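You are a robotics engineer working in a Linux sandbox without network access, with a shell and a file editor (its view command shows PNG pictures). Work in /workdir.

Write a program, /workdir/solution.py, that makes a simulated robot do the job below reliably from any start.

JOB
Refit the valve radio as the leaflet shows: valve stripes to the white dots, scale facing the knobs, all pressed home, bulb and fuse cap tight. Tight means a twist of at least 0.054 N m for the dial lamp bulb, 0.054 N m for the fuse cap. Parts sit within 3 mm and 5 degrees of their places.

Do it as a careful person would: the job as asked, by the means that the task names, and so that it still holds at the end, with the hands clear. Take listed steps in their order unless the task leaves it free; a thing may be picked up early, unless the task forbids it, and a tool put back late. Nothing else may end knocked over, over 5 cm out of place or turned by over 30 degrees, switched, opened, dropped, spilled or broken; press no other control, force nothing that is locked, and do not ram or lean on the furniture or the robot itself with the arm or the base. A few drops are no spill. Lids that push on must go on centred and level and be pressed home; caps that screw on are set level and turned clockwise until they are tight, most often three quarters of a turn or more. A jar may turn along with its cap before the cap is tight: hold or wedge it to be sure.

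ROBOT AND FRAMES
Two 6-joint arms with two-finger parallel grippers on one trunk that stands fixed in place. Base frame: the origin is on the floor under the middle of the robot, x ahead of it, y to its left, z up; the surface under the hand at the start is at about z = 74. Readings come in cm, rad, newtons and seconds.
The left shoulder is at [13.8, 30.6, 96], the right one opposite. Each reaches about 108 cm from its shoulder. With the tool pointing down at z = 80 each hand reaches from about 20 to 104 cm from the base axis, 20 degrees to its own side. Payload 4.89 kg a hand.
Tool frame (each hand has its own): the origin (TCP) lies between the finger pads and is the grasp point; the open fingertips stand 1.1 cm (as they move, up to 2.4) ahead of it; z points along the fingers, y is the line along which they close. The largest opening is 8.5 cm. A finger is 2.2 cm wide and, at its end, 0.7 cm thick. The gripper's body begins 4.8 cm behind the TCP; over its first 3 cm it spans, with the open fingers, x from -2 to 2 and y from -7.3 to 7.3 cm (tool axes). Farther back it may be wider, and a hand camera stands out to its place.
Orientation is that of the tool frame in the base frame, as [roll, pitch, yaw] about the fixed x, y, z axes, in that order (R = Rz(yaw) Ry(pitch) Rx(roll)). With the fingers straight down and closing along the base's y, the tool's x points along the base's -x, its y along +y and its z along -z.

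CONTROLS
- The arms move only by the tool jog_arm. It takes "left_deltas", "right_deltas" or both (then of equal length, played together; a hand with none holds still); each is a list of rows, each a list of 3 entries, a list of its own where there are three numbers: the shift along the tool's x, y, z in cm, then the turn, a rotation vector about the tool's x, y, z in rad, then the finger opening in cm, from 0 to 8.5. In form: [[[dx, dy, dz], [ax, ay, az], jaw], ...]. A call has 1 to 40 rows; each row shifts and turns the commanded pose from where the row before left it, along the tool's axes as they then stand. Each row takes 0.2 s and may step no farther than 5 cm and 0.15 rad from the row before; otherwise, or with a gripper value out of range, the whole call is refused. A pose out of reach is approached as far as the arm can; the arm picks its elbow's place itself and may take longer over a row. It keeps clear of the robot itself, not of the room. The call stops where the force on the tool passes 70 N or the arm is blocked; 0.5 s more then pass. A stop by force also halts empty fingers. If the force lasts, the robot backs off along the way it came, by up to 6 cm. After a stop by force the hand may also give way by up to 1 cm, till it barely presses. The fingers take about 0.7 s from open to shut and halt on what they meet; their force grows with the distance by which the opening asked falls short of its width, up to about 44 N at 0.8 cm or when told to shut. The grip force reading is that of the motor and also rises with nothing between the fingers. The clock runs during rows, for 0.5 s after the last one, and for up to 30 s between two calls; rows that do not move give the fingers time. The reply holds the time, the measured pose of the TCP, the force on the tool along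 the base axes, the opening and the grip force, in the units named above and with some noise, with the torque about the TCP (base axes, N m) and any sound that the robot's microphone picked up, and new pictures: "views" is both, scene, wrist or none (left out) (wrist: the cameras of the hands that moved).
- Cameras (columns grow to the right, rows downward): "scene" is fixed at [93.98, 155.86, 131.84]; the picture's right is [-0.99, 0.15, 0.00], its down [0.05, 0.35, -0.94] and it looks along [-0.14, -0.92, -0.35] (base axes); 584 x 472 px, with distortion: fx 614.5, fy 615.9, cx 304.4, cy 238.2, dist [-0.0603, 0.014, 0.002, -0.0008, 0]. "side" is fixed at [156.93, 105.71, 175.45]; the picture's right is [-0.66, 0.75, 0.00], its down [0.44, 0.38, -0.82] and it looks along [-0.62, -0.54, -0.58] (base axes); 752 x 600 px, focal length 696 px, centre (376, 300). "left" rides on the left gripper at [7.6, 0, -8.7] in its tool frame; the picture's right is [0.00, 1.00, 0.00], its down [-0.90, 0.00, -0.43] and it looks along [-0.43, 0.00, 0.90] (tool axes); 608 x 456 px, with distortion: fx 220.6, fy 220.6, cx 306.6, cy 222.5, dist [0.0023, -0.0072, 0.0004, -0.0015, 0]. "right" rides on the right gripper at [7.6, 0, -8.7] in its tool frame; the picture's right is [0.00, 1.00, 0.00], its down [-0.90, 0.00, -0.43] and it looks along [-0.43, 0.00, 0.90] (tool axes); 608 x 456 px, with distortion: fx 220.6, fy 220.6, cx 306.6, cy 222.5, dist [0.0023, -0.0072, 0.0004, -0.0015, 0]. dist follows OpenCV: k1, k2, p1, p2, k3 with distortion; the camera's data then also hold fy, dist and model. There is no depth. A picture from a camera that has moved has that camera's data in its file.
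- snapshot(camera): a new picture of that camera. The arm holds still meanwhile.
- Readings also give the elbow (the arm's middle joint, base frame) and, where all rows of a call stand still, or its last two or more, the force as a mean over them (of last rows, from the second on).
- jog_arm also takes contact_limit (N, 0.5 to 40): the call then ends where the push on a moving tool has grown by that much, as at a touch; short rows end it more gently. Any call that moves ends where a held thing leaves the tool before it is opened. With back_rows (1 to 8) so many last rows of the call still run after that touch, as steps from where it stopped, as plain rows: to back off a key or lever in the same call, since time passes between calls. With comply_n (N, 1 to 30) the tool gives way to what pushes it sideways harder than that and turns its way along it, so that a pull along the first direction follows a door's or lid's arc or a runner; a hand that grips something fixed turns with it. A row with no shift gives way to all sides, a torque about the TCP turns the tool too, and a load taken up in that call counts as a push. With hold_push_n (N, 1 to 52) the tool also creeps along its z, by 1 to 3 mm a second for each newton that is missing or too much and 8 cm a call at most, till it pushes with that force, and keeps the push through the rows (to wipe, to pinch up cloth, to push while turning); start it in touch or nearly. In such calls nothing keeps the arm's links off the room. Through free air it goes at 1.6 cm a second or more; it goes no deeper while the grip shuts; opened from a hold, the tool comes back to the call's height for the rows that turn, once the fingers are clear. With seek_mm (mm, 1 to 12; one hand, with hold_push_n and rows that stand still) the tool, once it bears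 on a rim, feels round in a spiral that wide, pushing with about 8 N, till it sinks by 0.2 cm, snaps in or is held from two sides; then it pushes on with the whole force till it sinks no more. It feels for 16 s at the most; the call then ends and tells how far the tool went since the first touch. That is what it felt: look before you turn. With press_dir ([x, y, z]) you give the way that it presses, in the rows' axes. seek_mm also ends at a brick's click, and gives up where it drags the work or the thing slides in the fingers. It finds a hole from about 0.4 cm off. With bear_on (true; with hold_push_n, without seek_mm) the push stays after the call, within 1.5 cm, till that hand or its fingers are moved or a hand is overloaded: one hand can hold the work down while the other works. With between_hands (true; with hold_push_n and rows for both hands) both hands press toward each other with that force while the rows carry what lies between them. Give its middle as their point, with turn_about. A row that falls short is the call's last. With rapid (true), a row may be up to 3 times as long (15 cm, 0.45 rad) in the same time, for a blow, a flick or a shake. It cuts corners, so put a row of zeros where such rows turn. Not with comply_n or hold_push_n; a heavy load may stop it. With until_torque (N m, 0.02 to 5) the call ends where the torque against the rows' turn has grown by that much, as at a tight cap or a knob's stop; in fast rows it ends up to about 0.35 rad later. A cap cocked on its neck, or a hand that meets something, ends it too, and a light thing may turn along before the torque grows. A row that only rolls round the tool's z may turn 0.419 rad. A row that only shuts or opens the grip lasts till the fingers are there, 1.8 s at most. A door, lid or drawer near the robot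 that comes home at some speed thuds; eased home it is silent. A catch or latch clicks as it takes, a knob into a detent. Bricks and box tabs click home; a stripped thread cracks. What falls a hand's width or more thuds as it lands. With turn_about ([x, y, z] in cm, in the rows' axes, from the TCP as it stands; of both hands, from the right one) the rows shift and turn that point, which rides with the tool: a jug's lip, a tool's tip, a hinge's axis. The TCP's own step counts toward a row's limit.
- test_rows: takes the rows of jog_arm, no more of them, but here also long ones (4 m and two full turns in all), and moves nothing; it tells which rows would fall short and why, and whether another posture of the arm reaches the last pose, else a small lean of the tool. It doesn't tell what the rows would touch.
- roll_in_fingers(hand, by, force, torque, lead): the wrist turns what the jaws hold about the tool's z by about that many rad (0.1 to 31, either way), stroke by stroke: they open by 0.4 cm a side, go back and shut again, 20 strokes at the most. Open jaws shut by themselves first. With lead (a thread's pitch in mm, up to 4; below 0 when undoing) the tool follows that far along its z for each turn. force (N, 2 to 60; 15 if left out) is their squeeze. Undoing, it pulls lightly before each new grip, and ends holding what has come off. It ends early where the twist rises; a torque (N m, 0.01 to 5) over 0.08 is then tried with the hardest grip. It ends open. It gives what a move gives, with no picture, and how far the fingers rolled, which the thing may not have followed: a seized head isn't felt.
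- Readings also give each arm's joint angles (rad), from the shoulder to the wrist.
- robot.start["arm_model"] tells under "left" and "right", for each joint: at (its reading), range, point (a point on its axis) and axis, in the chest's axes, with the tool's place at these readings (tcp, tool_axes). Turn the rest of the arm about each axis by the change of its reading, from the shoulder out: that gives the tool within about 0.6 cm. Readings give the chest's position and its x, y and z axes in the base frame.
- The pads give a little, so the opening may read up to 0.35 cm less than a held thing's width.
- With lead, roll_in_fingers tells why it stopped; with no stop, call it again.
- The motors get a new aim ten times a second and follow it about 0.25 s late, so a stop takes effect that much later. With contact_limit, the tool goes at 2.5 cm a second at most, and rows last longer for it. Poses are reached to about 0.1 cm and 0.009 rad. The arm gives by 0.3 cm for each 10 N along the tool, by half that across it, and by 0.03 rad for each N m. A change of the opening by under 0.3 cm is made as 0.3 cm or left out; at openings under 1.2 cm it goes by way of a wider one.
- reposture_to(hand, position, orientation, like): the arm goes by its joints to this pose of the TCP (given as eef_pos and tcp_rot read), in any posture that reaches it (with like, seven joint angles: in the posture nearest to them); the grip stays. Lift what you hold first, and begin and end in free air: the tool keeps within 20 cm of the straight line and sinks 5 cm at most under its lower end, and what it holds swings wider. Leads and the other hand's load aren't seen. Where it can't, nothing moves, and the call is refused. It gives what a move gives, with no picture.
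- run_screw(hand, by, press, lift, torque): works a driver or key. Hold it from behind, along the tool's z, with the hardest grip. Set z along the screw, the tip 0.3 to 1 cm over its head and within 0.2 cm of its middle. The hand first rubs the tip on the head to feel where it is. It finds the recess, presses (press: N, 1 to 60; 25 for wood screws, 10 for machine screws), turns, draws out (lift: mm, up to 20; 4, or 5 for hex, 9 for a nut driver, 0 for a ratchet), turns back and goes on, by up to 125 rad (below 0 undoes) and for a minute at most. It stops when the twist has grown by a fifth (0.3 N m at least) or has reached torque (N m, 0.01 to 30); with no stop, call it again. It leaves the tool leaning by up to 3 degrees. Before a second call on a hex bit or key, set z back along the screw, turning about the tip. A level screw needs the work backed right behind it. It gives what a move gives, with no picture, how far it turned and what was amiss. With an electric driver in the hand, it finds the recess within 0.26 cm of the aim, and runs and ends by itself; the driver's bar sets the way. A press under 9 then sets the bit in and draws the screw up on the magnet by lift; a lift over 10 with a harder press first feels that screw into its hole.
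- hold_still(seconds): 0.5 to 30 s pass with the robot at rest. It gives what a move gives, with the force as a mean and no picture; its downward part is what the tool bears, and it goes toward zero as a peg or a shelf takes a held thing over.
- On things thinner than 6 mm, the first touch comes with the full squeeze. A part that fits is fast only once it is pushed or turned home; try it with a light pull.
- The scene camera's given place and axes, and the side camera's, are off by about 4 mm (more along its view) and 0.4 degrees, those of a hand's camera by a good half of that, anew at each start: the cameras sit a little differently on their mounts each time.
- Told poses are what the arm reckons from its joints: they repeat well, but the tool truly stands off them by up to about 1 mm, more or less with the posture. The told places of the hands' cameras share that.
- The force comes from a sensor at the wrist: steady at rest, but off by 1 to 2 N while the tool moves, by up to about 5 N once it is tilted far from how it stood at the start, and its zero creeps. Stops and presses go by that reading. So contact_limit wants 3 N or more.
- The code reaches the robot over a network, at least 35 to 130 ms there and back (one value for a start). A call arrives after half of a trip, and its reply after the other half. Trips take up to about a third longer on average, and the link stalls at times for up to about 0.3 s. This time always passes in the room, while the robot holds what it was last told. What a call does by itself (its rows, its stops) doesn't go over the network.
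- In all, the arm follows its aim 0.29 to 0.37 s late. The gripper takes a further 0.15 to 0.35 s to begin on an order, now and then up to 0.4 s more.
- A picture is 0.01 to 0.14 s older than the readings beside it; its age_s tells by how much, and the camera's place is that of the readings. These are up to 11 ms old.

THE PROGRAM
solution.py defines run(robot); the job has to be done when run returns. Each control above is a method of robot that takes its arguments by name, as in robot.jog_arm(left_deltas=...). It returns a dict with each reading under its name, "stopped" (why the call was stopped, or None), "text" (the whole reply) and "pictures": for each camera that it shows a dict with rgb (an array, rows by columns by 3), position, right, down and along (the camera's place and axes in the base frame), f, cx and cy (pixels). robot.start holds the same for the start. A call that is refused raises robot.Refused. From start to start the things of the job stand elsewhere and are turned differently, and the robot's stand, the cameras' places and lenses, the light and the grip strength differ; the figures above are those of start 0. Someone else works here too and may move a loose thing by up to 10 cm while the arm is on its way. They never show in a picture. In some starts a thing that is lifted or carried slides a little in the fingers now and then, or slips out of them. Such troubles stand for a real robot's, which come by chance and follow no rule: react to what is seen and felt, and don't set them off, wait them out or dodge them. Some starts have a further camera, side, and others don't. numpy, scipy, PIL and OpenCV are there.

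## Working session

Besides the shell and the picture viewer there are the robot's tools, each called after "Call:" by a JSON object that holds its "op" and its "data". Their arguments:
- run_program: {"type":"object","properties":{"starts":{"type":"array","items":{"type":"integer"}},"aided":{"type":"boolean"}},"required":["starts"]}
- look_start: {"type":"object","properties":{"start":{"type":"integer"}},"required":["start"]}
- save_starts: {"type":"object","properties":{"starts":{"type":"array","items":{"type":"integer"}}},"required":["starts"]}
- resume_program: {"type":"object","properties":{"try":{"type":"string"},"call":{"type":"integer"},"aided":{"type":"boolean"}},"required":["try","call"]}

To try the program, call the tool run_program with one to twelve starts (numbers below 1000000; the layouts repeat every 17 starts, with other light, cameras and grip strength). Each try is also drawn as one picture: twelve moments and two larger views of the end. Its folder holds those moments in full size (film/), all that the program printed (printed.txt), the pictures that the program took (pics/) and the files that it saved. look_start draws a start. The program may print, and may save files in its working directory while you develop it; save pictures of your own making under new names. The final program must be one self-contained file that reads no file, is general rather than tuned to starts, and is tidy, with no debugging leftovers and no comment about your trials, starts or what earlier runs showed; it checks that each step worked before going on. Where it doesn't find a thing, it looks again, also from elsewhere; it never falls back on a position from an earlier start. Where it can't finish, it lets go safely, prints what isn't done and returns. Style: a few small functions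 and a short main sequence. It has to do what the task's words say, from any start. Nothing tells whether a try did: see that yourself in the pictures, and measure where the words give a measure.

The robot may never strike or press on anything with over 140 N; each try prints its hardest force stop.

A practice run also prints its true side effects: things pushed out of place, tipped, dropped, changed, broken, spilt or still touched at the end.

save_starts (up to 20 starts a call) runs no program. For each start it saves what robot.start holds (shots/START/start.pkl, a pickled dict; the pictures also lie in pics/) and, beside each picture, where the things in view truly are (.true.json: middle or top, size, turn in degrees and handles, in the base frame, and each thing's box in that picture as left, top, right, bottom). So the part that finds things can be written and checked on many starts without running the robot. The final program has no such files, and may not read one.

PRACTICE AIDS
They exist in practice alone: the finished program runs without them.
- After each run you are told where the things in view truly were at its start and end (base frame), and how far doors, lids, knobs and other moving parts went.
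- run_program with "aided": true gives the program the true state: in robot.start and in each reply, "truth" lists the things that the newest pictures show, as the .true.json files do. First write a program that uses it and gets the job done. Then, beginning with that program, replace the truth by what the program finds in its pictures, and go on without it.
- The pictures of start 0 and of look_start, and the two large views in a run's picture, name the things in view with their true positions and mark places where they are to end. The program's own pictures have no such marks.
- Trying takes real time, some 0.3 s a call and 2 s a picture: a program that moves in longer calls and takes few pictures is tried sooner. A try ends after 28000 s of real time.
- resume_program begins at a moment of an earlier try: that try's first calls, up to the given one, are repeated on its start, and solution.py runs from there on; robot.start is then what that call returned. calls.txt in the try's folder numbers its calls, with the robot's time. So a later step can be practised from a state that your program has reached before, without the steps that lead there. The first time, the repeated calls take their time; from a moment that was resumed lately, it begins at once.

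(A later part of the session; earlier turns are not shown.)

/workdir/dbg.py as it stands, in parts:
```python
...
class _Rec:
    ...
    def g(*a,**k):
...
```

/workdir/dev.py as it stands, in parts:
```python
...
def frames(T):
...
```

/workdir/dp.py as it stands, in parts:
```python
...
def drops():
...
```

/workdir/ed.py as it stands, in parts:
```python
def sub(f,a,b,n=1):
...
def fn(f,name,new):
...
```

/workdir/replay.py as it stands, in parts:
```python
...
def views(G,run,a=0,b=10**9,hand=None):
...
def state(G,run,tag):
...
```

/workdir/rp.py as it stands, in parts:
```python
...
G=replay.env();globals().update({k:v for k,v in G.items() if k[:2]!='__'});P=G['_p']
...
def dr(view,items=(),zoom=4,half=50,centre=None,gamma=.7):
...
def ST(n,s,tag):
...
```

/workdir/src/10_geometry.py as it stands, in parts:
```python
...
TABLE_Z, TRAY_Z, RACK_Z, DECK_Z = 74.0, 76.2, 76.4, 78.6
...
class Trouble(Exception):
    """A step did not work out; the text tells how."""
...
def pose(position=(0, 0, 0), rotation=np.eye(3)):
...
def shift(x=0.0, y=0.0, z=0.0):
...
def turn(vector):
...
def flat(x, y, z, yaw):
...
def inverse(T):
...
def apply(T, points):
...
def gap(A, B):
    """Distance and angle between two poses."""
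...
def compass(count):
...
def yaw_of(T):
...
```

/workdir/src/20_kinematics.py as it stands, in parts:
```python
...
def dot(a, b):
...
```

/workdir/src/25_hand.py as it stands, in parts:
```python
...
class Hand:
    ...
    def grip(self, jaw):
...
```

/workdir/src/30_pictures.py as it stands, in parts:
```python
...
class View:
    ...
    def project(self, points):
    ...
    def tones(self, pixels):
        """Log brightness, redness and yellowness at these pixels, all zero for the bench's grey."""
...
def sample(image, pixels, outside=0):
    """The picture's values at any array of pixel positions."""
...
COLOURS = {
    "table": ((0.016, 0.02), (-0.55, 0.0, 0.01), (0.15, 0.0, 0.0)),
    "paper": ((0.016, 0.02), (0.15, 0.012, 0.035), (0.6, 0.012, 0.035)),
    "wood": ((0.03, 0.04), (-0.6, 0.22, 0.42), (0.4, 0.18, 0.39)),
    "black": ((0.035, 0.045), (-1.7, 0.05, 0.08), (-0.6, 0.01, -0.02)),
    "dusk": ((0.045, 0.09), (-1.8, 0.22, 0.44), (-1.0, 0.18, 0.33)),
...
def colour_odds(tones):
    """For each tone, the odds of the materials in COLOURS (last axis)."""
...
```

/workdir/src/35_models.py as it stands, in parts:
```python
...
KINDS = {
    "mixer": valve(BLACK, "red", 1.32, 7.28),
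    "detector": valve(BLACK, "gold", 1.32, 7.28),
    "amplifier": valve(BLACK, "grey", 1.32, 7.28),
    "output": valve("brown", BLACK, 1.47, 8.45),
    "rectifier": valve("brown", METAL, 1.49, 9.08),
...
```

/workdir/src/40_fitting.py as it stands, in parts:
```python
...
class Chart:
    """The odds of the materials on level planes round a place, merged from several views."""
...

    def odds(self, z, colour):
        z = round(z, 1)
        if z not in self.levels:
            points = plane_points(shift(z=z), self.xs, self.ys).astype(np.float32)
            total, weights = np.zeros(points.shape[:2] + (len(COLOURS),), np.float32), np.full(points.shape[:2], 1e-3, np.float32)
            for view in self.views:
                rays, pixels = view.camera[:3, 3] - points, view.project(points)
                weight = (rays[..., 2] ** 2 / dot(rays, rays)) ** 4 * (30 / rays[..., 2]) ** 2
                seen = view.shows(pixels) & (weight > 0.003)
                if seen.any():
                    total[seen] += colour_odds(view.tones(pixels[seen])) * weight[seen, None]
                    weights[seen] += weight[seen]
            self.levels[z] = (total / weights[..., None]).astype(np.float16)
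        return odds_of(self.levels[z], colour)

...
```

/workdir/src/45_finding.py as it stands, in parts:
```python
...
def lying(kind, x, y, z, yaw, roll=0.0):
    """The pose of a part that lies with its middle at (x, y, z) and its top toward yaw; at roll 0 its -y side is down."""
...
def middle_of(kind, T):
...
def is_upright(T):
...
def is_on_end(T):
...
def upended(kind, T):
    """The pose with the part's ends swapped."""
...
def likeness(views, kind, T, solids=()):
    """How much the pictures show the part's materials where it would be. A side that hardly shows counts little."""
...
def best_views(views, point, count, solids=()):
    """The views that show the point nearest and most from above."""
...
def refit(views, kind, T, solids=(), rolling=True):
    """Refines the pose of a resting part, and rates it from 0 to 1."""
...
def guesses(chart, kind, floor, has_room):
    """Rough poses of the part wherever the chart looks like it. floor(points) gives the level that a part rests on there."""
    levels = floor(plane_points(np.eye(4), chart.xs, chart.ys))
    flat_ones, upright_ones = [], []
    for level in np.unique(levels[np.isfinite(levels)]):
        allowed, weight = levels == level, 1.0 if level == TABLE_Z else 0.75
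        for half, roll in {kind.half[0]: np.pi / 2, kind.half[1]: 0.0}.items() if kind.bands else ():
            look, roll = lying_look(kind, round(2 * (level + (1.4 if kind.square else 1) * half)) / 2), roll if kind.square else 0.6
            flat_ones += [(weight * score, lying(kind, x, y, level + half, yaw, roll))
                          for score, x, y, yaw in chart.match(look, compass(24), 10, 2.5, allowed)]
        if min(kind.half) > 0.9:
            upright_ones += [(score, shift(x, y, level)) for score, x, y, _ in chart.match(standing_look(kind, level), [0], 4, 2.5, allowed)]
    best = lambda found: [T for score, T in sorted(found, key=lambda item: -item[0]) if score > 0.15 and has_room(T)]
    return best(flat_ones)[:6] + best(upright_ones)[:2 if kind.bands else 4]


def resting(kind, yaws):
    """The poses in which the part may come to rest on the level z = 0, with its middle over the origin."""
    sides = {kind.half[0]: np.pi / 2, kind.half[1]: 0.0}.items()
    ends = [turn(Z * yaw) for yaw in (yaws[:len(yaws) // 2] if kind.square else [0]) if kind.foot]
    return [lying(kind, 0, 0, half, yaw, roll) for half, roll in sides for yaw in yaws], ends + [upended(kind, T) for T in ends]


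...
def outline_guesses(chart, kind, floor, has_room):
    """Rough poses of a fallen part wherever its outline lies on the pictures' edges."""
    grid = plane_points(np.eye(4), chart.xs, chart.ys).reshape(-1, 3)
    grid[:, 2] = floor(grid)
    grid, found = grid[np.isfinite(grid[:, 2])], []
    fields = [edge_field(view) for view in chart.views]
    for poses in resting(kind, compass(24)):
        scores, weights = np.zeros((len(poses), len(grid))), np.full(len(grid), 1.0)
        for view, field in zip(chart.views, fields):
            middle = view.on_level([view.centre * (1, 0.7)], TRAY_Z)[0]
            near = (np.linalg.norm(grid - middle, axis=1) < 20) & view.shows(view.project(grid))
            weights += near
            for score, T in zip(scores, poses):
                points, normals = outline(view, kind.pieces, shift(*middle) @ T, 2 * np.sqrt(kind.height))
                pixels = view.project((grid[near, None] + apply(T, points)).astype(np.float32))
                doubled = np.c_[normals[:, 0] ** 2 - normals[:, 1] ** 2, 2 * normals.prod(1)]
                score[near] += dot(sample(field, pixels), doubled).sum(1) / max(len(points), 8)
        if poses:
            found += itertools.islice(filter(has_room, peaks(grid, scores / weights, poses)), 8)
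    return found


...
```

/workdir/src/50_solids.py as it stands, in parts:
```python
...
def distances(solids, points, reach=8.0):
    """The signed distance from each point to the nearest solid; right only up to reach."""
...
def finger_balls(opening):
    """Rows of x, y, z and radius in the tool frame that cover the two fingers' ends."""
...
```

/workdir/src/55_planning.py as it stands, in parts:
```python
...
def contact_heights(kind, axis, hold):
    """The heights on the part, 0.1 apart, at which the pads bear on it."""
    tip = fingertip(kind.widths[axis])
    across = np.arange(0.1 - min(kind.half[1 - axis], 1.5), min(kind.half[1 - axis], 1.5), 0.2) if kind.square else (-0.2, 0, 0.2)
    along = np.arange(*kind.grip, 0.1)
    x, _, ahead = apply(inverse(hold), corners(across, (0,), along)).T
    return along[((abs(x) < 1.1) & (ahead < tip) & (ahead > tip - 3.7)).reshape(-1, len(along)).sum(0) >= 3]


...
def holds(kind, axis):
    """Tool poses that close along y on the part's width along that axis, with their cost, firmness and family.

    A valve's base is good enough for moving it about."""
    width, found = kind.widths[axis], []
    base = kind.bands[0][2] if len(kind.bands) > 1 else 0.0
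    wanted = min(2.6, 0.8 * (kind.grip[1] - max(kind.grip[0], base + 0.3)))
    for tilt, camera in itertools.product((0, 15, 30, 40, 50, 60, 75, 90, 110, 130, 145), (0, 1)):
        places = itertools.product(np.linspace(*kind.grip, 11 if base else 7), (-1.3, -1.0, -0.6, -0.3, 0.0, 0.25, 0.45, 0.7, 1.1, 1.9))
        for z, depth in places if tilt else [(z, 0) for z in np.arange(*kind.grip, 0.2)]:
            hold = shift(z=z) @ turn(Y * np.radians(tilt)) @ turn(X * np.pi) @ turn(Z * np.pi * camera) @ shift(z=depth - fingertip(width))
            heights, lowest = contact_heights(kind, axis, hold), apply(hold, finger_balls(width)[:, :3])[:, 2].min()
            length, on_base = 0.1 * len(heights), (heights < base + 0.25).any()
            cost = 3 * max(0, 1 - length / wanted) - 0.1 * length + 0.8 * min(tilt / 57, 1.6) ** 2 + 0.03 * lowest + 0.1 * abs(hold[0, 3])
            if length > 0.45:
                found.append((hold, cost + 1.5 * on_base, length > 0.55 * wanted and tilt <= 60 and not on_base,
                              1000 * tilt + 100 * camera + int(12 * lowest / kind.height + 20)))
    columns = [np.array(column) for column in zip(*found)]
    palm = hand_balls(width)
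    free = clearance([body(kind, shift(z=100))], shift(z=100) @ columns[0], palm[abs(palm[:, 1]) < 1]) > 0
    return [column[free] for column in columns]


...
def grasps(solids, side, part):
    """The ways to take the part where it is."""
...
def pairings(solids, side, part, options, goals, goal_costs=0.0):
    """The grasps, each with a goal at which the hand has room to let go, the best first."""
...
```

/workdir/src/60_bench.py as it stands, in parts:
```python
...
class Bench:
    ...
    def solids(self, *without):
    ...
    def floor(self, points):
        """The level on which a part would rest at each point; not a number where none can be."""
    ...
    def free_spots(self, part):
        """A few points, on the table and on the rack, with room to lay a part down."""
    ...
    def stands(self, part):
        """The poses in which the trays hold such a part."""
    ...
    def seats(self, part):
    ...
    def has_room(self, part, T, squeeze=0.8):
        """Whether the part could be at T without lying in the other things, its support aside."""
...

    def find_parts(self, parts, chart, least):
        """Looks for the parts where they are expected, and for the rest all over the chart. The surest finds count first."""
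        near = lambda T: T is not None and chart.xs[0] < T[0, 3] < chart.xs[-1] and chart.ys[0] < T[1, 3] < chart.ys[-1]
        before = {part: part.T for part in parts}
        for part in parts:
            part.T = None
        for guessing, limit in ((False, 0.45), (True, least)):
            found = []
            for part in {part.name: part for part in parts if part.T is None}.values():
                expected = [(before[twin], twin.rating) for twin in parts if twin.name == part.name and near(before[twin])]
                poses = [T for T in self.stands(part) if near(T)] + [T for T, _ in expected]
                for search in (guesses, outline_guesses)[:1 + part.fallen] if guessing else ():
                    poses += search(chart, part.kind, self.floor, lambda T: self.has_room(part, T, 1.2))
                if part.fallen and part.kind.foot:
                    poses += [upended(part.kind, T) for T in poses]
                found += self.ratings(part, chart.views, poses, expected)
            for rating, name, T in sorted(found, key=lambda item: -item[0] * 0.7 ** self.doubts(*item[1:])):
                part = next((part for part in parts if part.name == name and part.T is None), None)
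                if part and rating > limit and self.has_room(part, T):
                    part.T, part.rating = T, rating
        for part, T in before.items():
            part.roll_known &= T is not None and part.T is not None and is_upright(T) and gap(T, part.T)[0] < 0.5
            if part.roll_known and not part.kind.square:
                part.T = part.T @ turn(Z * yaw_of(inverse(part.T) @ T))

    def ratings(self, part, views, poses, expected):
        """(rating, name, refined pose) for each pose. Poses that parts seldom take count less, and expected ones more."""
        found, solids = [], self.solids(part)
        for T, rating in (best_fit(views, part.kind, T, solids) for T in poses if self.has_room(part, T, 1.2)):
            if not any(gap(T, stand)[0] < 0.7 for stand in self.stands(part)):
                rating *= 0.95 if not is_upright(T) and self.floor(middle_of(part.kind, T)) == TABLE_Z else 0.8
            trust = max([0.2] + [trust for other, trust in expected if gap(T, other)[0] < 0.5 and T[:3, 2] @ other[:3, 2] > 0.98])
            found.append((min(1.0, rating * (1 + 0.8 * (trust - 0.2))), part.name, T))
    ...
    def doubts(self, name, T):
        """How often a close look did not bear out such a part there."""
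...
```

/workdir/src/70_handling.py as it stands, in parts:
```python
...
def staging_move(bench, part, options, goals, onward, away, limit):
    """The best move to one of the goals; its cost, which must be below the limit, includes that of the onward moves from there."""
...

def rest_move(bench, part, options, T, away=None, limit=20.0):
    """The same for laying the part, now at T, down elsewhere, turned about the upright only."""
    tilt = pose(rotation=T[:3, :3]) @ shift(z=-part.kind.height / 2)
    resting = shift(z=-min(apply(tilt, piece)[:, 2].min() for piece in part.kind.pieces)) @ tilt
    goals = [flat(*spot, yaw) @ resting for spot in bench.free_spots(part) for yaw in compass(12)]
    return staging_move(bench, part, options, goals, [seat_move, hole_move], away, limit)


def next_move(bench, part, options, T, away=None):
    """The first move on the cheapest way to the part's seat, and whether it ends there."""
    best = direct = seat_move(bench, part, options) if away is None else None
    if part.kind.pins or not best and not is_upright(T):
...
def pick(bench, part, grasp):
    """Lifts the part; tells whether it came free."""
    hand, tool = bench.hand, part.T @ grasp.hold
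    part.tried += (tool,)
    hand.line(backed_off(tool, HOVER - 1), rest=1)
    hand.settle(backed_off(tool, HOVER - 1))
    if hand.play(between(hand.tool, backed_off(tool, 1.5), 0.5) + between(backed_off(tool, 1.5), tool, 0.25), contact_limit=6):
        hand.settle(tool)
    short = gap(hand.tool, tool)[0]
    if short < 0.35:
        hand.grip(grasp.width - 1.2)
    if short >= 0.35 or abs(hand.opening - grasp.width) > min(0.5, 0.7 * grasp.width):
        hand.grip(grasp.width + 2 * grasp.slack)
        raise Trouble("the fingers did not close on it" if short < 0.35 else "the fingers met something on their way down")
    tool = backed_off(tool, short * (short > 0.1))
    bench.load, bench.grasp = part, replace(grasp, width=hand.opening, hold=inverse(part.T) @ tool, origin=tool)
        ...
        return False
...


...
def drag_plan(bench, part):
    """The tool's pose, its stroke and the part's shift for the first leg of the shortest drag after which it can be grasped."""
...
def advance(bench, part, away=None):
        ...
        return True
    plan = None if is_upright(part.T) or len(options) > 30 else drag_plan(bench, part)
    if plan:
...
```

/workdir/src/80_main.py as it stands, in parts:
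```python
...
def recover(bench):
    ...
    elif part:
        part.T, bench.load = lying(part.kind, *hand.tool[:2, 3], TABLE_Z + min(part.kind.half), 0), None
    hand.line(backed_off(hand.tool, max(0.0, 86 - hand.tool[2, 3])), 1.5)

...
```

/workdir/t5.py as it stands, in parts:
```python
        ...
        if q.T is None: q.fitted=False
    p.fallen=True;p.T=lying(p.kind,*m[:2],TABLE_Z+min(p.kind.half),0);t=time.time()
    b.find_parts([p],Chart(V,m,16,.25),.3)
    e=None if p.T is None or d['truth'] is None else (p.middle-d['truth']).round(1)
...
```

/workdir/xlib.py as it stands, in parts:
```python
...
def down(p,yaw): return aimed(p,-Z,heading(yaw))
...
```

View /workdir/v/a.png

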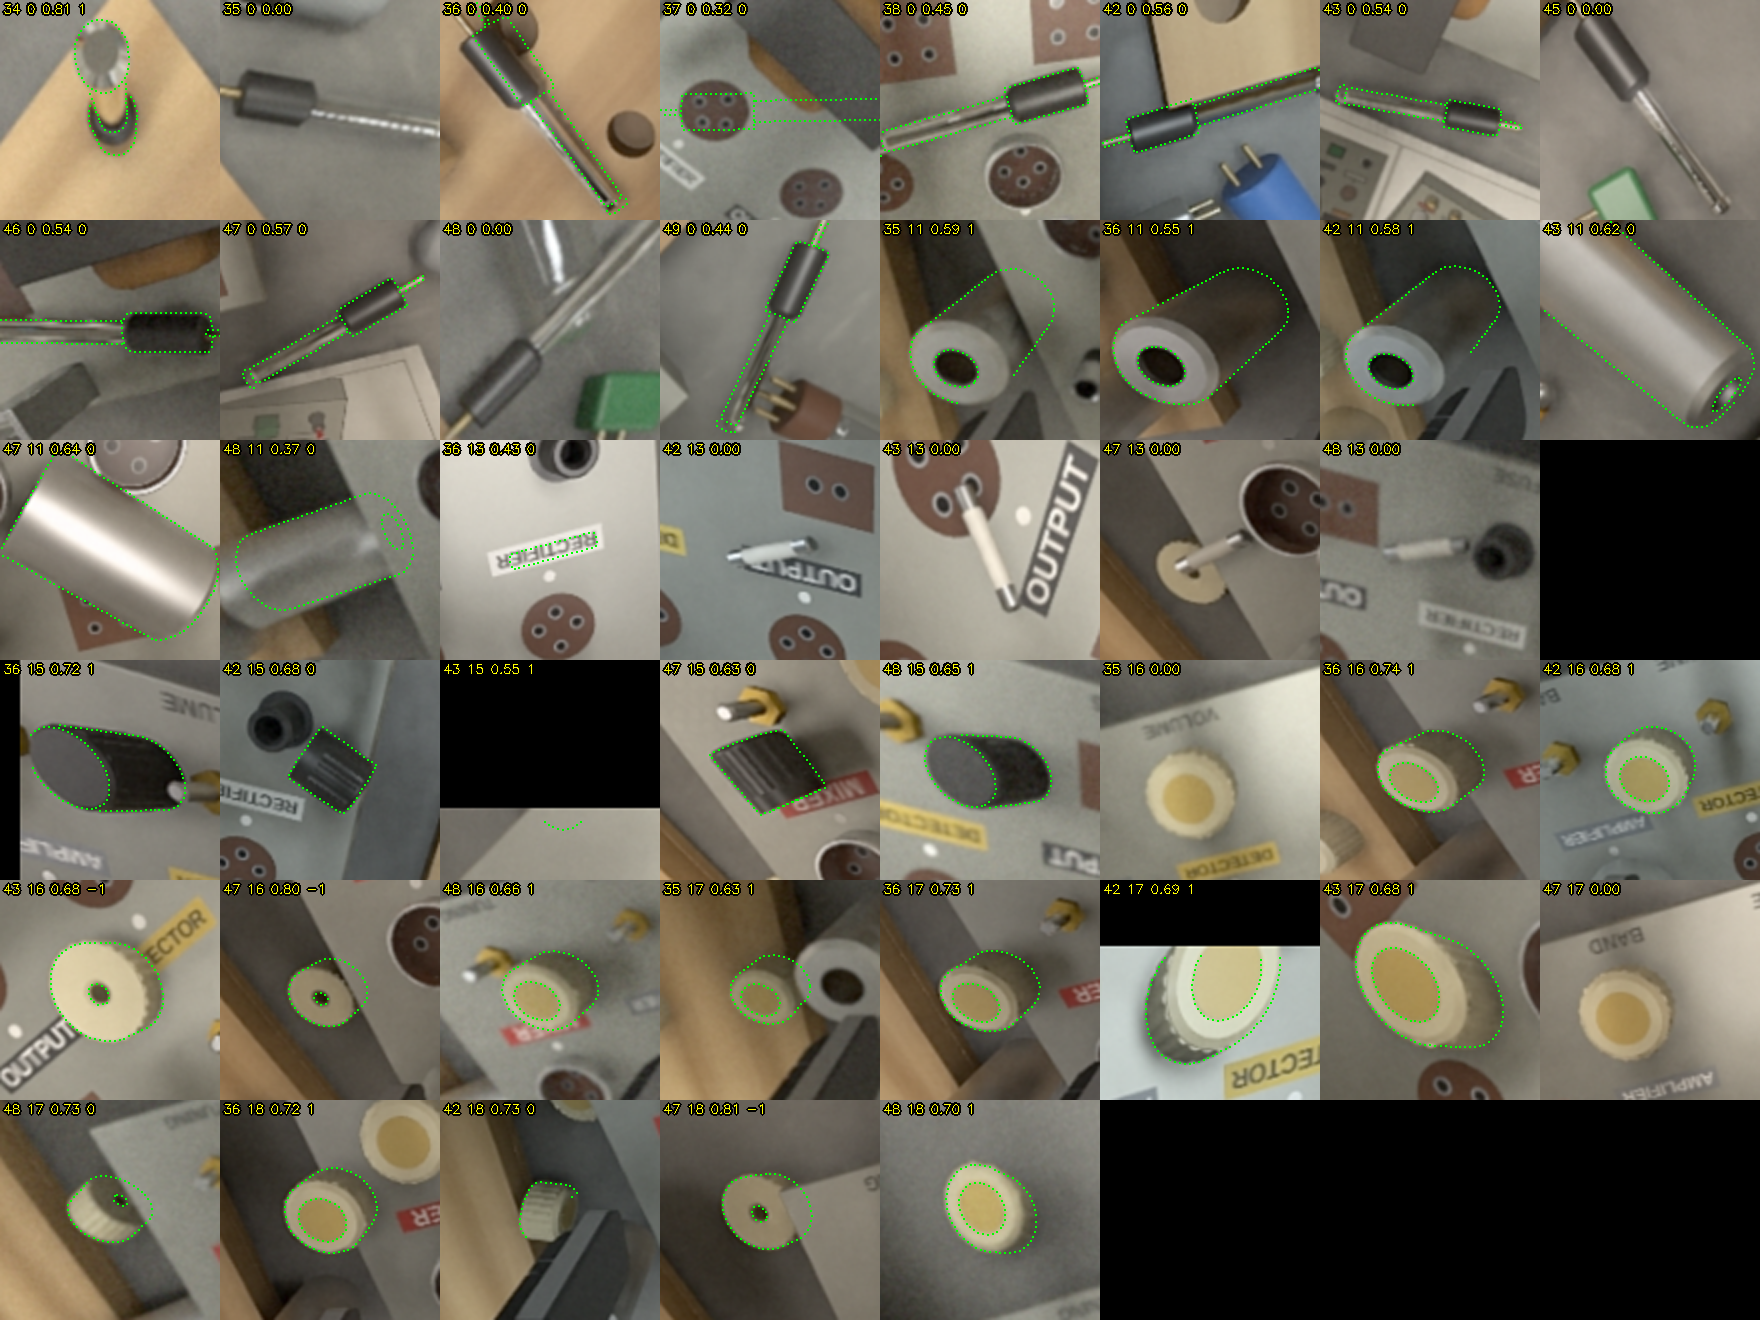

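```bash
cd /workdir; cat > t.py <<'EOF'
from dp import *
D=[d for d in drops() if d['looks']]
ims=[]
G['_log']=lambda *a:0
for s,i in [('35',0),('45',0),('36',0),('42',13),('43',13),('47',13),('48',13)]:
    d=[d for d in D if d['run'][-2:]==s and d['i']==i][0]
    a,b_,m=d['looks'][0];b=replay.state(G,d['run'],'d%d'%d['i']);V=list(replay.views(G,d['run'],a+1,b_,b.hand).values());p=b.parts[i];k=p.kind
    ch=Chart(V,m,16,.25);gs=outline_guesses(ch,k,b.floor,lambda T:b.has_room(p,T,1.2))
    print(s,i,[round(np.linalg.norm(middle_of(k,T)-d['truth']),1) for T in gs])
    fits=[]
    for yaw in compass(24):
        T=lying(k,*d['truth'][:2],b.floor(d['truth'])+min(k.half),yaw);T2,r=refit(V,k,T,b.solids(p));fits.append((r,yaw,T2))
    r,yaw,T=max(fits,key=lambda f:f[0]);print('   ',round(r,2),'like',round(likeness(V,k,T),2),'room',b.has_room(p,T,1.2),b.has_room(p,T), len(best_views(V,middle_of(k,T),3,b.solids(p))))
    t=V[0].tones(V[0].project(apply(T,Z*np.linspace(1.5,3.8,4)[:,None] if i==0 else Z*np.linspace(.2,3,6)[:,None])));print(t.round(2).tolist().__repr__()[:0],[list(COLOURS)[j] for j in colour_odds(t).argmax(1)],t[:,0].round(2))
    for v in V: ims.append(dr(v,[(k.pieces,T)],4,28 if i else 28,d['truth'] if i else apply(T,Z*3)))
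cv2.imwrite('v/a.png',np.vstack([np.hstack(ims[k::2]) for k in range(2)]))
EOF
python t.py 2>&1 | tail -30
```

```text
35 0 [np.float64(0.5), np.float64(6.3), np.float64(5.3), np.float64(1.3), np.float64(1.6), np.float64(3.3), np.float64(18.7), np.float64(13.4)]
    0.31 like 0.78 room True True 2
 ['black', 'grey', 'grey', 'grey'] [-0.47 -0.32 -0.24 -0.42]
45 0 [np.float64(0.2), np.float64(1.1), np.float64(1.3), np.float64(5.0), np.float64(7.2), np.float64(10.4), np.float64(15.2), np.float64(8.3)]
    0.39 like 0.6 room True True 2
 ['black', 'black', 'black', 'black'] [-0.51 -0.49 -0.49 -0.8 ]
36 0 [np.float64(0.7), np.float64(1.5), np.float64(3.9), np.float64(2.7), np.float64(1.6), np.float64(1.0), np.float64(16.8), np.float64(28.5)]
    0.52 like 0.59 room True True 2
 ['dusk', 'black', 'black', 'black'] [-1.01 -0.85 -0.82 -0.81]
42 13 [np.float64(7.8), np.float64(16.8), np.float64(16.6), np.float64(13.1), np.float64(5.7), np.float64(13.8), np.float64(16.5), np.float64(20.2)]
    0.55 like 0.67 room True True 2
 ['table', 'paper', 'paper', 'paper', 'paper', 'silver'] [-0.32  0.15  0.28  0.42  0.49  0.14]
43 13 [np.float64(12.1), np.float64(19.2), np.float64(12.0), np.float64(25.8), np.float64(17.7), np.float64(27.5), np.float64(19.7), np.float64(18.1)]
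    0.45 like 0.63 room True True 2
 ['table', 'silver', 'paper', 'paper', 'paper', 'grey'] [-0.07  0.22  0.5   0.51  0.52  0.11]
47 13 [np.float64(20.6), np.float64(8.2), np.float64(19.6), np.float64(22.1), np.float64(17.1), np.float64(21.3), np.float64(18.5), np.float64(19.3)]
    0.4 like 0.46 room True True 2
 ['table', 'paper', 'paper', 'paper', 'paper', 'grey'] [-0.34  0.11  0.12  0.13  0.14 -0.22]
48 13 [np.float64(10.0), np.float64(12.8), np.float64(11.7), np.float64(17.9), np.float64(11.6), np.float64(14.6), np.float64(13.2), np.float64(8.1)]
    0.43 like 0.54 room True True 2
 ['grey', 'table', 'paper', 'paper', 'paper', 'grey'] [0.36 0.22 0.23 0.2  0.19 0.31]
```

View /workdir/v/a.png

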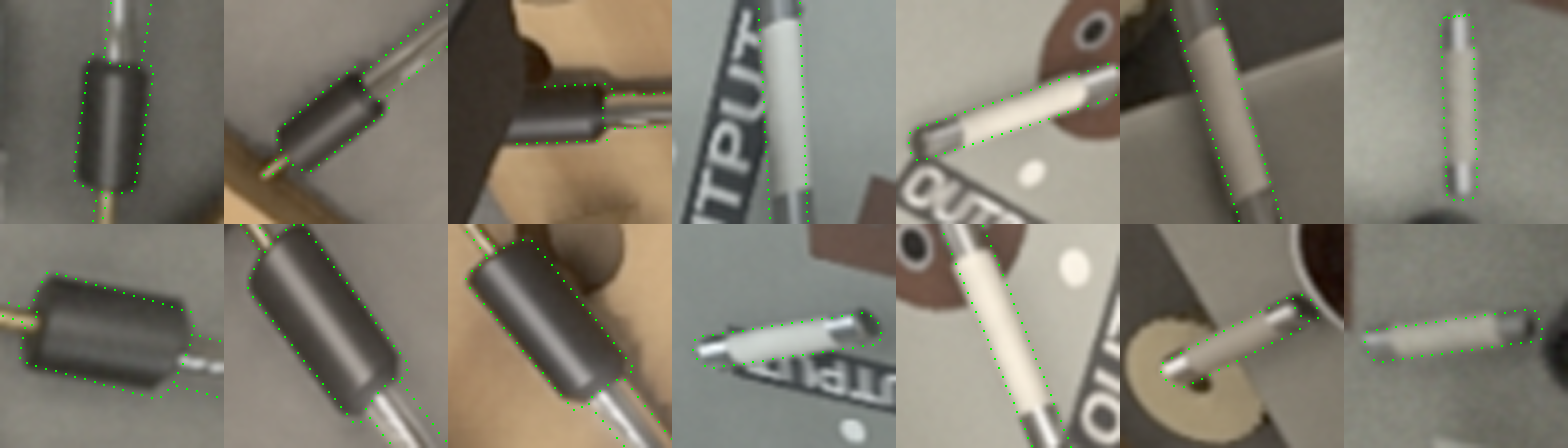

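```bash
cd /workdir; cat > e.py <<'EOF'
from ed import *
fn('45','lying','''
def set_down(kind, T, level):
    """T moved up or down till the part touches the level."""
    return shift(z=level - min(apply(T, piece)[:, 2].min() for piece in kind.pieces)) @ T


def lying(kind, x, y, level, yaw, roll=0.0):
    """The pose of a part that lies with its middle over (x, y) and its top toward yaw; at roll 0 its -y side is down."""
    dip = 0.03 if kind.pins and not kind.square and kind.half[0] < 1.42 else 0.0
    return set_down(kind, flat(x, y, 0, yaw) @ turn(Y * (np.pi / 2 + dip)) @ turn(Z * (np.pi / 2 + roll)) @ shift(z=-kind.height / 2), level)
''')
sub('45','lying(kind, x, y, level + half, yaw, roll)','lying(kind, x, y, level, yaw, roll)')
sub('45','''    sides = {kind.half[0]: np.pi / 2, kind.half[1]: 0.0}.items()
''','''    sides = {kind.half[0]: np.pi / 2, kind.half[1]: 0.0}.values()
''')
sub('45','lying(kind, 0, 0, half, yaw, roll) for half, roll in sides','lying(kind, 0, 0, 0, yaw, roll) for roll in sides')
sub('45','''                score[near] += dot(sample(field, pixels), doubled).sum(1) / max(len(points), 8)
''','''                quarters = np.array_split(dot(sample(field, pixels), doubled), 4, axis=1)
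                score[near] += sum(np.sqrt(quarter.sum(1).clip(0) / max(len(points), 8)) for quarter in quarters)
''')
sub('45','poses)), 8)','poses)), 12)')
sub('45','resting(kind, compass(24))','resting(kind, compass(36))')
sub('80','part.T, bench.load = lying(part.kind, *hand.tool[:2, 3], TABLE_Z + min(part.kind.half), 0), None','part.T, part.fallen, bench.load = lying(part.kind, *hand.tool[:2, 3], TABLE_Z, 0), True, None')
fn('70','rest_move','''
def rest_move(bench, part, options, T, away=None, limit=20.0):
    """The same for putting the part, now at T, down elsewhere as it is; one that stands on its head is laid on its side."""
    kind = part.kind
    if T[2, 2] < -0.9:
        ways = [lying(kind, 0, 0, 0, 0, roll) for roll in compass(4)]
    else:
        ways = [set_down(kind, pose(rotation=T[:3, :3]) @ shift(z=-kind.height / 2), 0)]
    goals = [flat(*spot, yaw) @ way for spot in bench.free_spots(part) for yaw in compass(12) for way in ways]
    return staging_move(bench, part, options, goals, [seat_move, hole_move], away, limit)
''')
sub('70','plan = None if is_upright(part.T) or','plan = None if is_on_end(part.T) or')
sub('60','''                if part.fallen and part.kind.foot:
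                    poses += [upended(part.kind, T) for T in poses]
''','''                if part.fallen:
                    poses += [upended(part.kind, T) for T in poses if part.kind.foot]
                    poses += [self.seats(twin)[0] @ shift(z=0.4) for twin in self.parts if twin.name == part.name and not twin.fitted]
''')
sub('t5.py','TABLE_Z+min(p.kind.half)','TABLE_Z')
EOF
python e.py; grep -n "lying(" src/*.py *.py | grep -v "^e\|def " | cut -c1-150 | head -20; export OMP_NUM_THREADS=1; (python t5.py 0 11 13 > v/o1.txt 2>&1 &  python t5.py 15 16 17 > v/o2.txt 2>&1; wait); cat v/o1.txt v/o2.txt
```

```text
src/45_finding.py:105:            flat_ones += [(weight * score, lying(kind, x, y, level, yaw, roll))
src/45_finding.py:117:    return [lying(kind, 0, 0, 0, yaw, roll) for roll in sides for yaw in yaws], ends + [upended(kind, T) for T in ends]
src/70_handling.py:53:        ways = [lying(kind, 0, 0, 0, 0, roll) for roll in compass(4)]
src/80_main.py:75:        part.T, part.fallen, bench.load = lying(part.kind, *hand.tool[:2, 3], TABLE_Z, 0), True, None
lab.py:24:            pl=lambda n,v=None:lying(c[0]+n[0],c[1]+n[1],c[2],y+n[2],-roll,np.radians(90-t['tilt']))@shift(0,0,-H/2)
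solution.py:738:            flat_ones += [(weight * score, lying(kind, x, y, level + half, yaw, roll))
solution.py:1955:        part.T, bench.load = lying(part.kind, *hand.tool[:2, 3], TABLE_Z + min(part.kind.half), 0), None
t.py:12:        T=lying(k,*d['truth'][:2],b.floor(d['truth'])+min(k.half),yaw);T2,r=refit(V,k,T,b.solids(p));fits.append((r,yaw,T2))
t3.py:21:                    Tp=lying(K,c[0],c[1],74+(K.half[0] if nar else K.half[1] if k=='plug' else max(K.half[0],1.42)),np.arctan2(Tp[1,2],Tp[0,2
t5.py:14:    p.fallen=True;p.T=lying(p.kind,*m[:2],TABLE_Z,0);t=time.time()
34 0 aerial (106.28 47.41 75.10 up yaw-135 tilt0.0) 0.81 [-0.  -0.1  0. ] 0 0
35 0 aerial (99.33 40.60 74.88 ax-98 el-2) 0.38 [ 0.1  0.1 -0.1] 92 9
36 0 aerial (99.02 57.39 77.28 ax-159 el-2) 0.33 [ 0.5  0.  -0.1] 92 8
37 0 aerial None 1.0 None 121 6
38 0 aerial (80.05 37.85 79.48 ax-132 el-2) 0.49 [ 0.  -0.1 -0.1] 92 9
42 0 aerial (102.21 45.70 74.88 ax-133 el-2) 0.4 [ 2.4  3.4 -0.1] 92 9
43 0 aerial (75.00 -54.41 74.88 ax-161 el-2) 0.6 [ 0.1 -0.1 -0.1] 92 7
45 0 aerial (80.49 51.70 74.88 ax-140 el-2) 0.47 [ 0.   0.  -0.1] 92 7
46 0 aerial (90.44 31.90 79.48 ax-151 el-2) 0.56 [ 0.2  0.1 -0.1] 92 8
47 0 aerial (99.94 36.53 74.88 ax-117 el-2) 0.58 [ 0.1 -0.1 -0.1] 92 8
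48 0 aerial (99.66 42.76 74.88 ax46 el-2) 0.37 [ 4.2 10.5 -2.5] 82 8
49 0 aerial (102.85 36.12 74.88 ax-107 el-2) 0.49 [ 0.1  0.  -0.1] 92 8
35 11 screening can (61.41 12.39 74.00 up yaw-0 tilt0.0) 0.59 [0.  0.1 0. ] 0 7
36 11 screening can (57.74 11.65 74.00 up yaw0 tilt0.0) 0.55 [-0.1  0.1  0. ] 0 7
42 11 screening can (60.44 10.14 74.00 up yaw0 tilt0.0) 0.58 [0. 0. 0.] 0 7
43 11 screening can (50.17 -36.92 76.00 ax17 el0) 0.62 [-0. -0.  0.] 90 7
47 11 screening can (65.61 21.32 80.60 ax-2 el0) 0.64 [ 0.2 -0.1  0. ] 90 7
48 11 screening can (56.47 10.64 76.00 ax48 el0) 0.37 [ 0.4  0.3 -1.2] 66 6
36 13 fuse (77.50 43.88 79.20 up yaw-135 tilt0.0) 0.46 [12.9 16.7  0.6] 0 0
42 13 fuse (73.04 34.66 78.89 ax68 el0) 0.43 [ 0.  -0.1 -0. ] 90 2
43 13 fuse (78.98 -46.60 79.20 up yaw94 tilt0.0) 0.43 [ 5.4 -6.1  1.9] 90 2
47 13 fuse (60.16 15.55 78.89 ax55 el0) 0.32 [ 0.1 -0.  -0. ] 89 2
48 13 fuse (77.36 44.23 79.20 up yaw-135 tilt0.0) 0.55 [1.4 2.7 1.9] 90 0
36 15 fuse cap (65.84 32.66 78.60 up yaw0 tilt0.0) 0.72 None None 8
42 15 fuse cap (78.88 44.34 79.71 ax22 el-0) 0.67 None None 8
43 15 fuse cap (56.29 -25.25 74.00 up yaw-0 tilt0.0) 0.55 None None 7
47 15 fuse cap (60.58 22.53 79.71 ax141 el-0) 0.63 None None 8
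48 15 fuse cap (70.60 36.40 78.60 up yaw-0 tilt0.0) 0.65 None None 7
35 16 knob (67.52 34.28 79.40 up yaw-135 tilt0.0) 0.4 [10.9 29.3  3.2] 0 5
36 16 knob (56.75 20.58 78.60 up yaw-0 tilt0.0) 0.74 [5.7 9.8 2.4] 0 5
42 16 knob (66.37 31.33 78.60 up yaw0 tilt0.0) 0.68 [11.3 26.   2.4] 0 5
43 16 knob (74.88 -34.68 80.39 ax-90 el-90) 0.68 [28.4 -0.1  2.4] 0 5
47 16 knob (58.92 13.22 75.79 ax-90 el-90) 0.8 [ 0.1  8.8 -2.2] 0 5
48 16 knob (60.96 25.33 78.60 up yaw-0 tilt0.0) 0.66 [ 9.7 13.5  2.4] 0 5
35 17 knob (57.84 7.64 76.20 up yaw-0 tilt0.0) 0.63 [ 0.  0. -0.] 0 4
36 17 knob (56.70 20.57 78.60 up yaw0 tilt0.0) 0.73 [-4.9 -5.8 -0. ] 0 5
42 17 knob (66.37 31.31 78.60 up yaw0 tilt0.0) 0.69 [10.2 19.5  4. ] 90 5
43 17 knob (68.65 -30.40 78.60 up yaw0 tilt0.0) 0.68 [-0.1 -0.1 -0. ] 0 5
47 17 knob (63.00 29.59 79.40 up yaw-135 tilt0.0) 0.48 [ 0.1 -0.1  0.3] 0 0
48 17 knob (53.30 19.19 75.52 ax-111 el-0) 0.75 [-0.1 -0.1  0. ] 90 5
```

```bash
cd /workdir; cat > e.py <<'EOF'
from ed import *
fn('60','.find_parts','''
    def find_parts(self, parts, chart, least):
        """Looks for the parts where they are expected, and for the rest all over the chart. The surest finds count first."""
        before = {part: part.T for part in parts}
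        for part in parts:
            part.T = None
        for guessing, limit in ((False, 0.45), (True, least)):
            found = []
            for part in {part.name: part for part in sorted(parts, key=lambda part: part.fallen) if part.T is None}.values():
                expected = [(before[twin], twin.rating) for twin in parts if twin.name == part.name and chart.holds(before[twin])]
                poses = [T for T in self.stands(part) if chart.holds(T)] + [T for T, _ in expected]
                if guessing or not part.fallen:
                    found += self.ratings(part, chart.views, self.more_poses(part, chart, poses) if guessing else poses, expected)
            for rating, name, T in sorted(found, key=lambda item: -item[0] * 0.7 ** self.doubts(*item[1:])):
                part = next((part for part in parts if part.name == name and part.T is None), None)
                if part and rating > limit and self.has_room(part, T):
                    part.T, part.rating = T, rating
        for part, T in before.items():
            part.roll_known &= T is not None and part.T is not None and is_upright(T) and gap(T, part.T)[0] < 0.5
            if part.roll_known and not part.kind.square:
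                part.T = part.T @ turn(Z * yaw_of(inverse(part.T) @ T))

    def more_poses(self, part, chart, poses):
        """The poses, and guesses from the chart. A fallen part may also be upside down, or have dropped onto a seat."""
        kind, has_room = part.kind, lambda T: self.has_room(part, T, 1.2)
        poses = poses + guesses(chart, kind, self.floor, has_room)
        if part.fallen:
            poses += outline_guesses(chart, kind, self.floor, has_room)
            poses += [upended(kind, T) for T in poses if kind.foot]
            poses += [self.seats(twin)[0] @ shift(z=0.4) for twin in self.parts if twin.name == part.name and kind.top]
        return poses
''')
sub('40','''    def odds(self, z, colour):''','''    def holds(self, T):
        return T is not None and self.xs[0] < T[0, 3] < self.xs[-1] and self.ys[0] < T[1, 3] < self.ys[-1]

    def odds(self, z, colour):''')
sub('70','''        hand.grip(grasp.width + 2 * grasp.slack)
        raise Trouble("the fingers did not''','''        hand.grip(grasp.width + 2 * grasp.slack)
        bench.mirages.append((part.name, part.T))
        raise Trouble("the fingers did not''')
EOF
python e.py; cat > t6.py <<'EOF'
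from rp import *
G['_log']=lambda *a:0
rng=np.random.default_rng(int(sys.argv[1]))
for i in map(int,sys.argv[2:]):
  for s in (69,72,77,83):
    run,b=ST(32,s,'%02d'%i);p=b.parts[i];k=p.kind;A,B=p.middle,b.seats(p)[0][:3,3]
    for mode in ('lie','head')[:1+bool(k.foot)]:
        for _ in range(300):
            x,y,_z=A+(B-A)*rng.uniform(.1,.8)+rng.normal(size=3)*4;lv=b.floor(np.array([x,y,0.]))
            if not np.isfinite(lv): continue
            T=lying(k,x,y,lv,rng.uniform(0,6.3)) if mode=='lie' else upended(k,flat(x,y,lv,rng.uniform(0,6.3)))
            if b.has_room(p,T,-0.0) and all(b.floor(q)==lv for q in apply(T,np.outer([0,k.height],Z))): break
        p.T=T;p.roll_known=True;ev=[];t=time.time()
        for _ in range(5):
            o=grasps(b.solids(p),b.hand.side,p);m,seat=next_move(b,p,o,p.T)
            if not m:
                d=None if is_on_end(p.T) or len(o)>30 else drag_plan(b,p)
                if d: ev.append('drag%.0f'%np.linalg.norm(d[2]));p.T=shift(*d[2])@p.T;continue
                ev.append('FAIL%d'%len(o));break
            ev.append('%.0f>%s'%(np.degrees(np.arccos(np.clip(-m.hold[2,2],-1,1))),'seat' if seat else 'up' if is_upright(m.goal) else 'lie'));p.T=m.goal
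            if seat: break
        print(s,p.name,mode,lv,*ev,round(time.time()-t),flush=True)
EOF
export OMP_NUM_THREADS=1; (python t6.py 1 0 11 13 14 > v/o1.txt 2>&1 &  python t6.py 2 15 16 18 > v/o2.txt 2>&1; wait); cat v/o1.txt v/o2.txt
```

```text
69 aerial lie 76.4 90>lie 50>up 30>seat 24
72 aerial lie 78.6 40>up 30>seat 13
77 aerial lie 74.0 90>lie 30>up 40>seat 5
83 aerial lie 74.0 90>lie 30>up 30>seat 11
69 screening can lie 74.0 110>lie 50>seat 2
69 screening can head 76.2 145>lie 40>seat 4
72 screening can lie 78.6 50>seat 0
72 screening can head 78.6 130>lie 30>seat 2
77 screening can lie 74.0 60>up 0>seat 3
77 screening can head 76.2 145>lie 40>seat 2
83 screening can lie 76.2 30>seat 0
83 screening can head 74.0 145>lie 50>seat 3
69 fuse lie 78.6 drag2 drag7 drag1 drag1 drag1 4
72 fuse lie 74.0 FAIL0 2
77 fuse lie 74.0 FAIL0 3
83 fuse lie 74.0 FAIL0 2
69 plug lie 78.6 30>seat 1
69 plug head 74.0 145>lie 40>seat 2
72 plug lie 74.0 40>seat 0
72 plug head 78.6 FAIL0 0
77 plug lie 74.0 90>lie 30>seat 3
77 plug head 74.0 FAIL8 0
83 plug lie 74.0 75>lie 40>seat 1
83 plug head 78.6 145>lie 30>seat 2
69 fuse cap lie 74.0 drag1 90>lie 50>seat 3
69 fuse cap head 78.6 145>lie 50>seat 3
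72 fuse cap lie 74.0 90>lie 60>seat 2
72 fuse cap head 74.0 145>lie 50>seat 3
77 fuse cap lie 74.0 60>seat 0
77 fuse cap head 74.0 145>lie 30>seat 2
83 fuse cap lie 74.0 60>seat 0
83 fuse cap head 74.0 145>lie 30>seat 3
69 knob lie 76.2 40>seat 1
69 knob head 78.6 145>lie 40>seat 3
72 knob lie 78.6 FAIL0 2
72 knob head 76.2 145>lie 50>seat 2
77 knob lie 76.2 40>seat 0
77 knob head 78.6 145>lie 40>seat 2
83 knob lie 76.2 40>seat 0
83 knob head 78.6 145>lie 50>seat 3
69 knob lie 74.0 FAIL0 1
69 knob head 78.6 145>lie 40>seat 3
72 knob lie 78.6 40>seat 0
72 knob head 78.6 130>lie 40>seat 3
77 knob lie 78.6 FAIL0 1
77 knob head 78.6 FAIL0 0
83 knob lie 78.6 40>seat 1
83 knob head 74.0 FAIL0 0
```

```bash
cd /workdir; cat > e.py <<'EOF'
from ed import *
sub('55','''    across = np.arange(0.1 - min(kind.half[1 - axis], 1.5), min(kind.half[1 - axis], 1.5), 0.2) if kind.square else (-0.2, 0, 0.2)
''','''    half = min(kind.half[1 - axis], 1.5)
    across = np.arange(0.1 - half, half, 0.2) if kind.square else np.array([-1, 0, 1]) * (0.2 if half > 0.5 else 0.03)
''')
sub('55','''    for tilt, camera in itertools.product((0, 15, 30, 40, 50, 60, 75, 90, 110, 130, 145), (0, 1)):
        places = itertools.product(np.linspace(*kind.grip, 11 if base else 7), (-1.3, -1.0, -0.6, -0.3, 0.0, 0.25, 0.45, 0.7, 1.1, 1.9))
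''','''    depths = (-1.3, -1.0, -0.6, -0.3, 0.0, 0.25, 0.45, 0.7, 1.1, 1.9) + (-0.92, -0.64, -0.38, 0.2) * (kind.half[0] < 0.5)
    for tilt, camera in itertools.product((0, 15, 30, 40, 50, 60, 75, 90, 110, 130, 145), (0, 1)):
        places = itertools.product(np.linspace(*kind.grip, 11 if base else 7), depths)
''')
sub('55','if length > 0.45:','if length > min(0.45, kind.half[0]):')
EOF
python e.py; python t6.py 1 13 13 2>&1 | tail -8
```

```text
69 fuse lie 78.6 drag2 drag2 drag2 drag2 drag2 12
72 fuse lie 76.2 drag2 60>up 0>seat 7
77 fuse lie 78.6 FAIL0 7
83 fuse lie 78.6 drag2 FAIL38 4
69 fuse lie 78.6 drag2 drag2 drag2 drag2 drag2 10
72 fuse lie 76.2 drag7 FAIL44 14
77 fuse lie 76.2 drag2 drag2 drag2 drag2 drag2 9
83 fuse lie 76.2 drag2 drag2 drag2 drag2 drag2 10
```

```bash
cd /workdir; cat > t.py <<'EOF'
from rp import *
from collections import Counter
G['_log']=lambda *a:0
run,b=ST(32,72,'13');p=b.parts[13];k=p.kind
H=holds(k,1);tl=lambda h:int(round(np.degrees(np.arccos(np.clip(-h[2,2],-1,1)))))
print(Counter(tl(h) for h in H[0]))
c=apply(b.frames['tray'],(3,-3,0))
for yaw in compass(4):
    p.T=lying(k,*c[:2],76.2,yaw);p.roll_known=True;o=grasps(b.solids(p),b.hand.side,p)
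    m,seat=next_move(b,p,o,p.T)
    print(Counter(tl(g.hold) for g in o),[round(g.cost,1) for g in o if tl(g.hold)<70][:9],G['_g'](m),seat)
EOF
python t.py 2>&1 | tail
```

```text
Counter({15: 150, 145: 148, 30: 144, 40: 142, 130: 132, 50: 128, 60: 112, 75: 96, 110: 96, 90: 84, 0: 24})
Counter({90: 14, 50: 8, 60: 8, 130: 8, 40: 3}) [np.float64(3.8), np.float64(3.7), np.float64(3.9), np.float64(4.0), np.float64(4.0), np.float64(4.0), np.float64(4.2), np.float64(4.7), np.float64(4.7)] None True
Counter({90: 14, 50: 8, 60: 8, 130: 8, 40: 3, 145: 2}) [np.float64(4.1), np.float64(4.0), np.float64(4.2), np.float64(4.1), np.float64(4.1), np.float64(4.2), np.float64(4.4), np.float64(4.1), np.float64(4.1)] None True
Counter({90: 14, 50: 8, 60: 8, 130: 8, 145: 1}) [np.float64(4.2), np.float64(4.2), np.float64(4.3), np.float64(4.5), np.float64(4.0), np.float64(4.1), np.float64(4.1), np.float64(4.3), np.float64(4.4)] None True
Counter({90: 14, 50: 8, 60: 8, 130: 8, 40: 6, 145: 1}) [np.float64(3.9), np.float64(3.7), np.float64(3.9), np.float64(4.0), np.float64(3.9), np.float64(4.0), np.float64(4.0), np.float64(4.0), np.float64(4.0)] None True
```

```bash
cd /workdir; cat >> t.py <<'EOF'
print([b.has_room(p,T,-.8) for T in b.stands(p)],distances(b.solids(p),apply(b.stands(p)[0],Z*np.array([[1.6],[2.9]]))+2.5*Z))
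goals=[b.stands(p)[0]@turn(Z*r) for r in compass(12)]
print(len(list(pairings(b.solids(p),b.hand.side,p,o,goals))))
for g in o:
    if tl(g.hold)<70: print(tl(g.hold),apply(g.hold,finger_balls(.58)[:,:3])[:,2].min().round(2),g.firm,end='; ')
EOF
python t.py 2>&1 | tail -3
```

```text
[np.True_] [2.7 4. ]
0
40 0.56 False; 40 1.01 False; 40 1.46 False; 40 0.56 False; 40 1.01 False; 40 1.46 False; 50 0.07 False; 50 0.52 False; 50 0.97 False; 50 1.42 False; 50 0.07 False; 50 0.52 False; 50 0.97 False; 50 1.42 False; 60 -0.26 False; 60 0.19 False; 60 0.64 False; 60 1.09 False; 60 -0.26 False; 60 0.19 False; 60 0.64 False; 60 1.09 False; 
```

```bash
cd /workdir; cat > e.py <<'EOF'
from ed import *
sub('55','''    depths = (-1.3, -1.0, -0.6, -0.3, 0.0, 0.25, 0.45, 0.7, 1.1, 1.9) + (-0.92, -0.64, -0.38, 0.2) * (kind.half[0] < 0.5)
''','''    levels, depths = np.linspace(*kind.grip, 11 if base else 7), (-1.3, -1.0, -0.6, -0.3, 0.0, 0.25, 0.45, 0.7, 1.1, 1.9)
    if kind is KINDS["fuse"]:
        levels, depths = np.arange(1.2, 4.5, 0.3), np.arange(-1.3, 0.5, 0.04)
''')
sub('55','itertools.product(np.linspace(*kind.grip, 11 if base else 7), depths)','itertools.product(levels, depths)')
EOF
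python e.py; python t6.py 1 13 13 2>&1 | tail -8
```

```text
Still running in the background as job /tmp/bash_jobs.1000/48ab8151f04b (pid 12836).
```

```bash
kill -- -$(cat /tmp/bash_jobs.1000/48ab8151f04b/pid); cd /workdir; cat > e.py <<'EOF'
from ed import *
sub('55','np.arange(1.2, 4.5, 0.3), np.arange(-1.3, 0.5, 0.04)','np.arange(1.8, 4.5, 0.4), (-0.97, -0.81, -0.64, -0.39, 0.2)')
EOF
python e.py; timeout 100 python t6.py 1 13 2>&1 | tail -8
```

```text
69 fuse lie 78.6 drag2 drag2 drag2 drag2 drag2 11
72 fuse lie 76.2 drag2 FAIL73 4
77 fuse lie 78.6 FAIL0 5
83 fuse lie 78.6 drag2 drag2 60>up 0>seat 10
```

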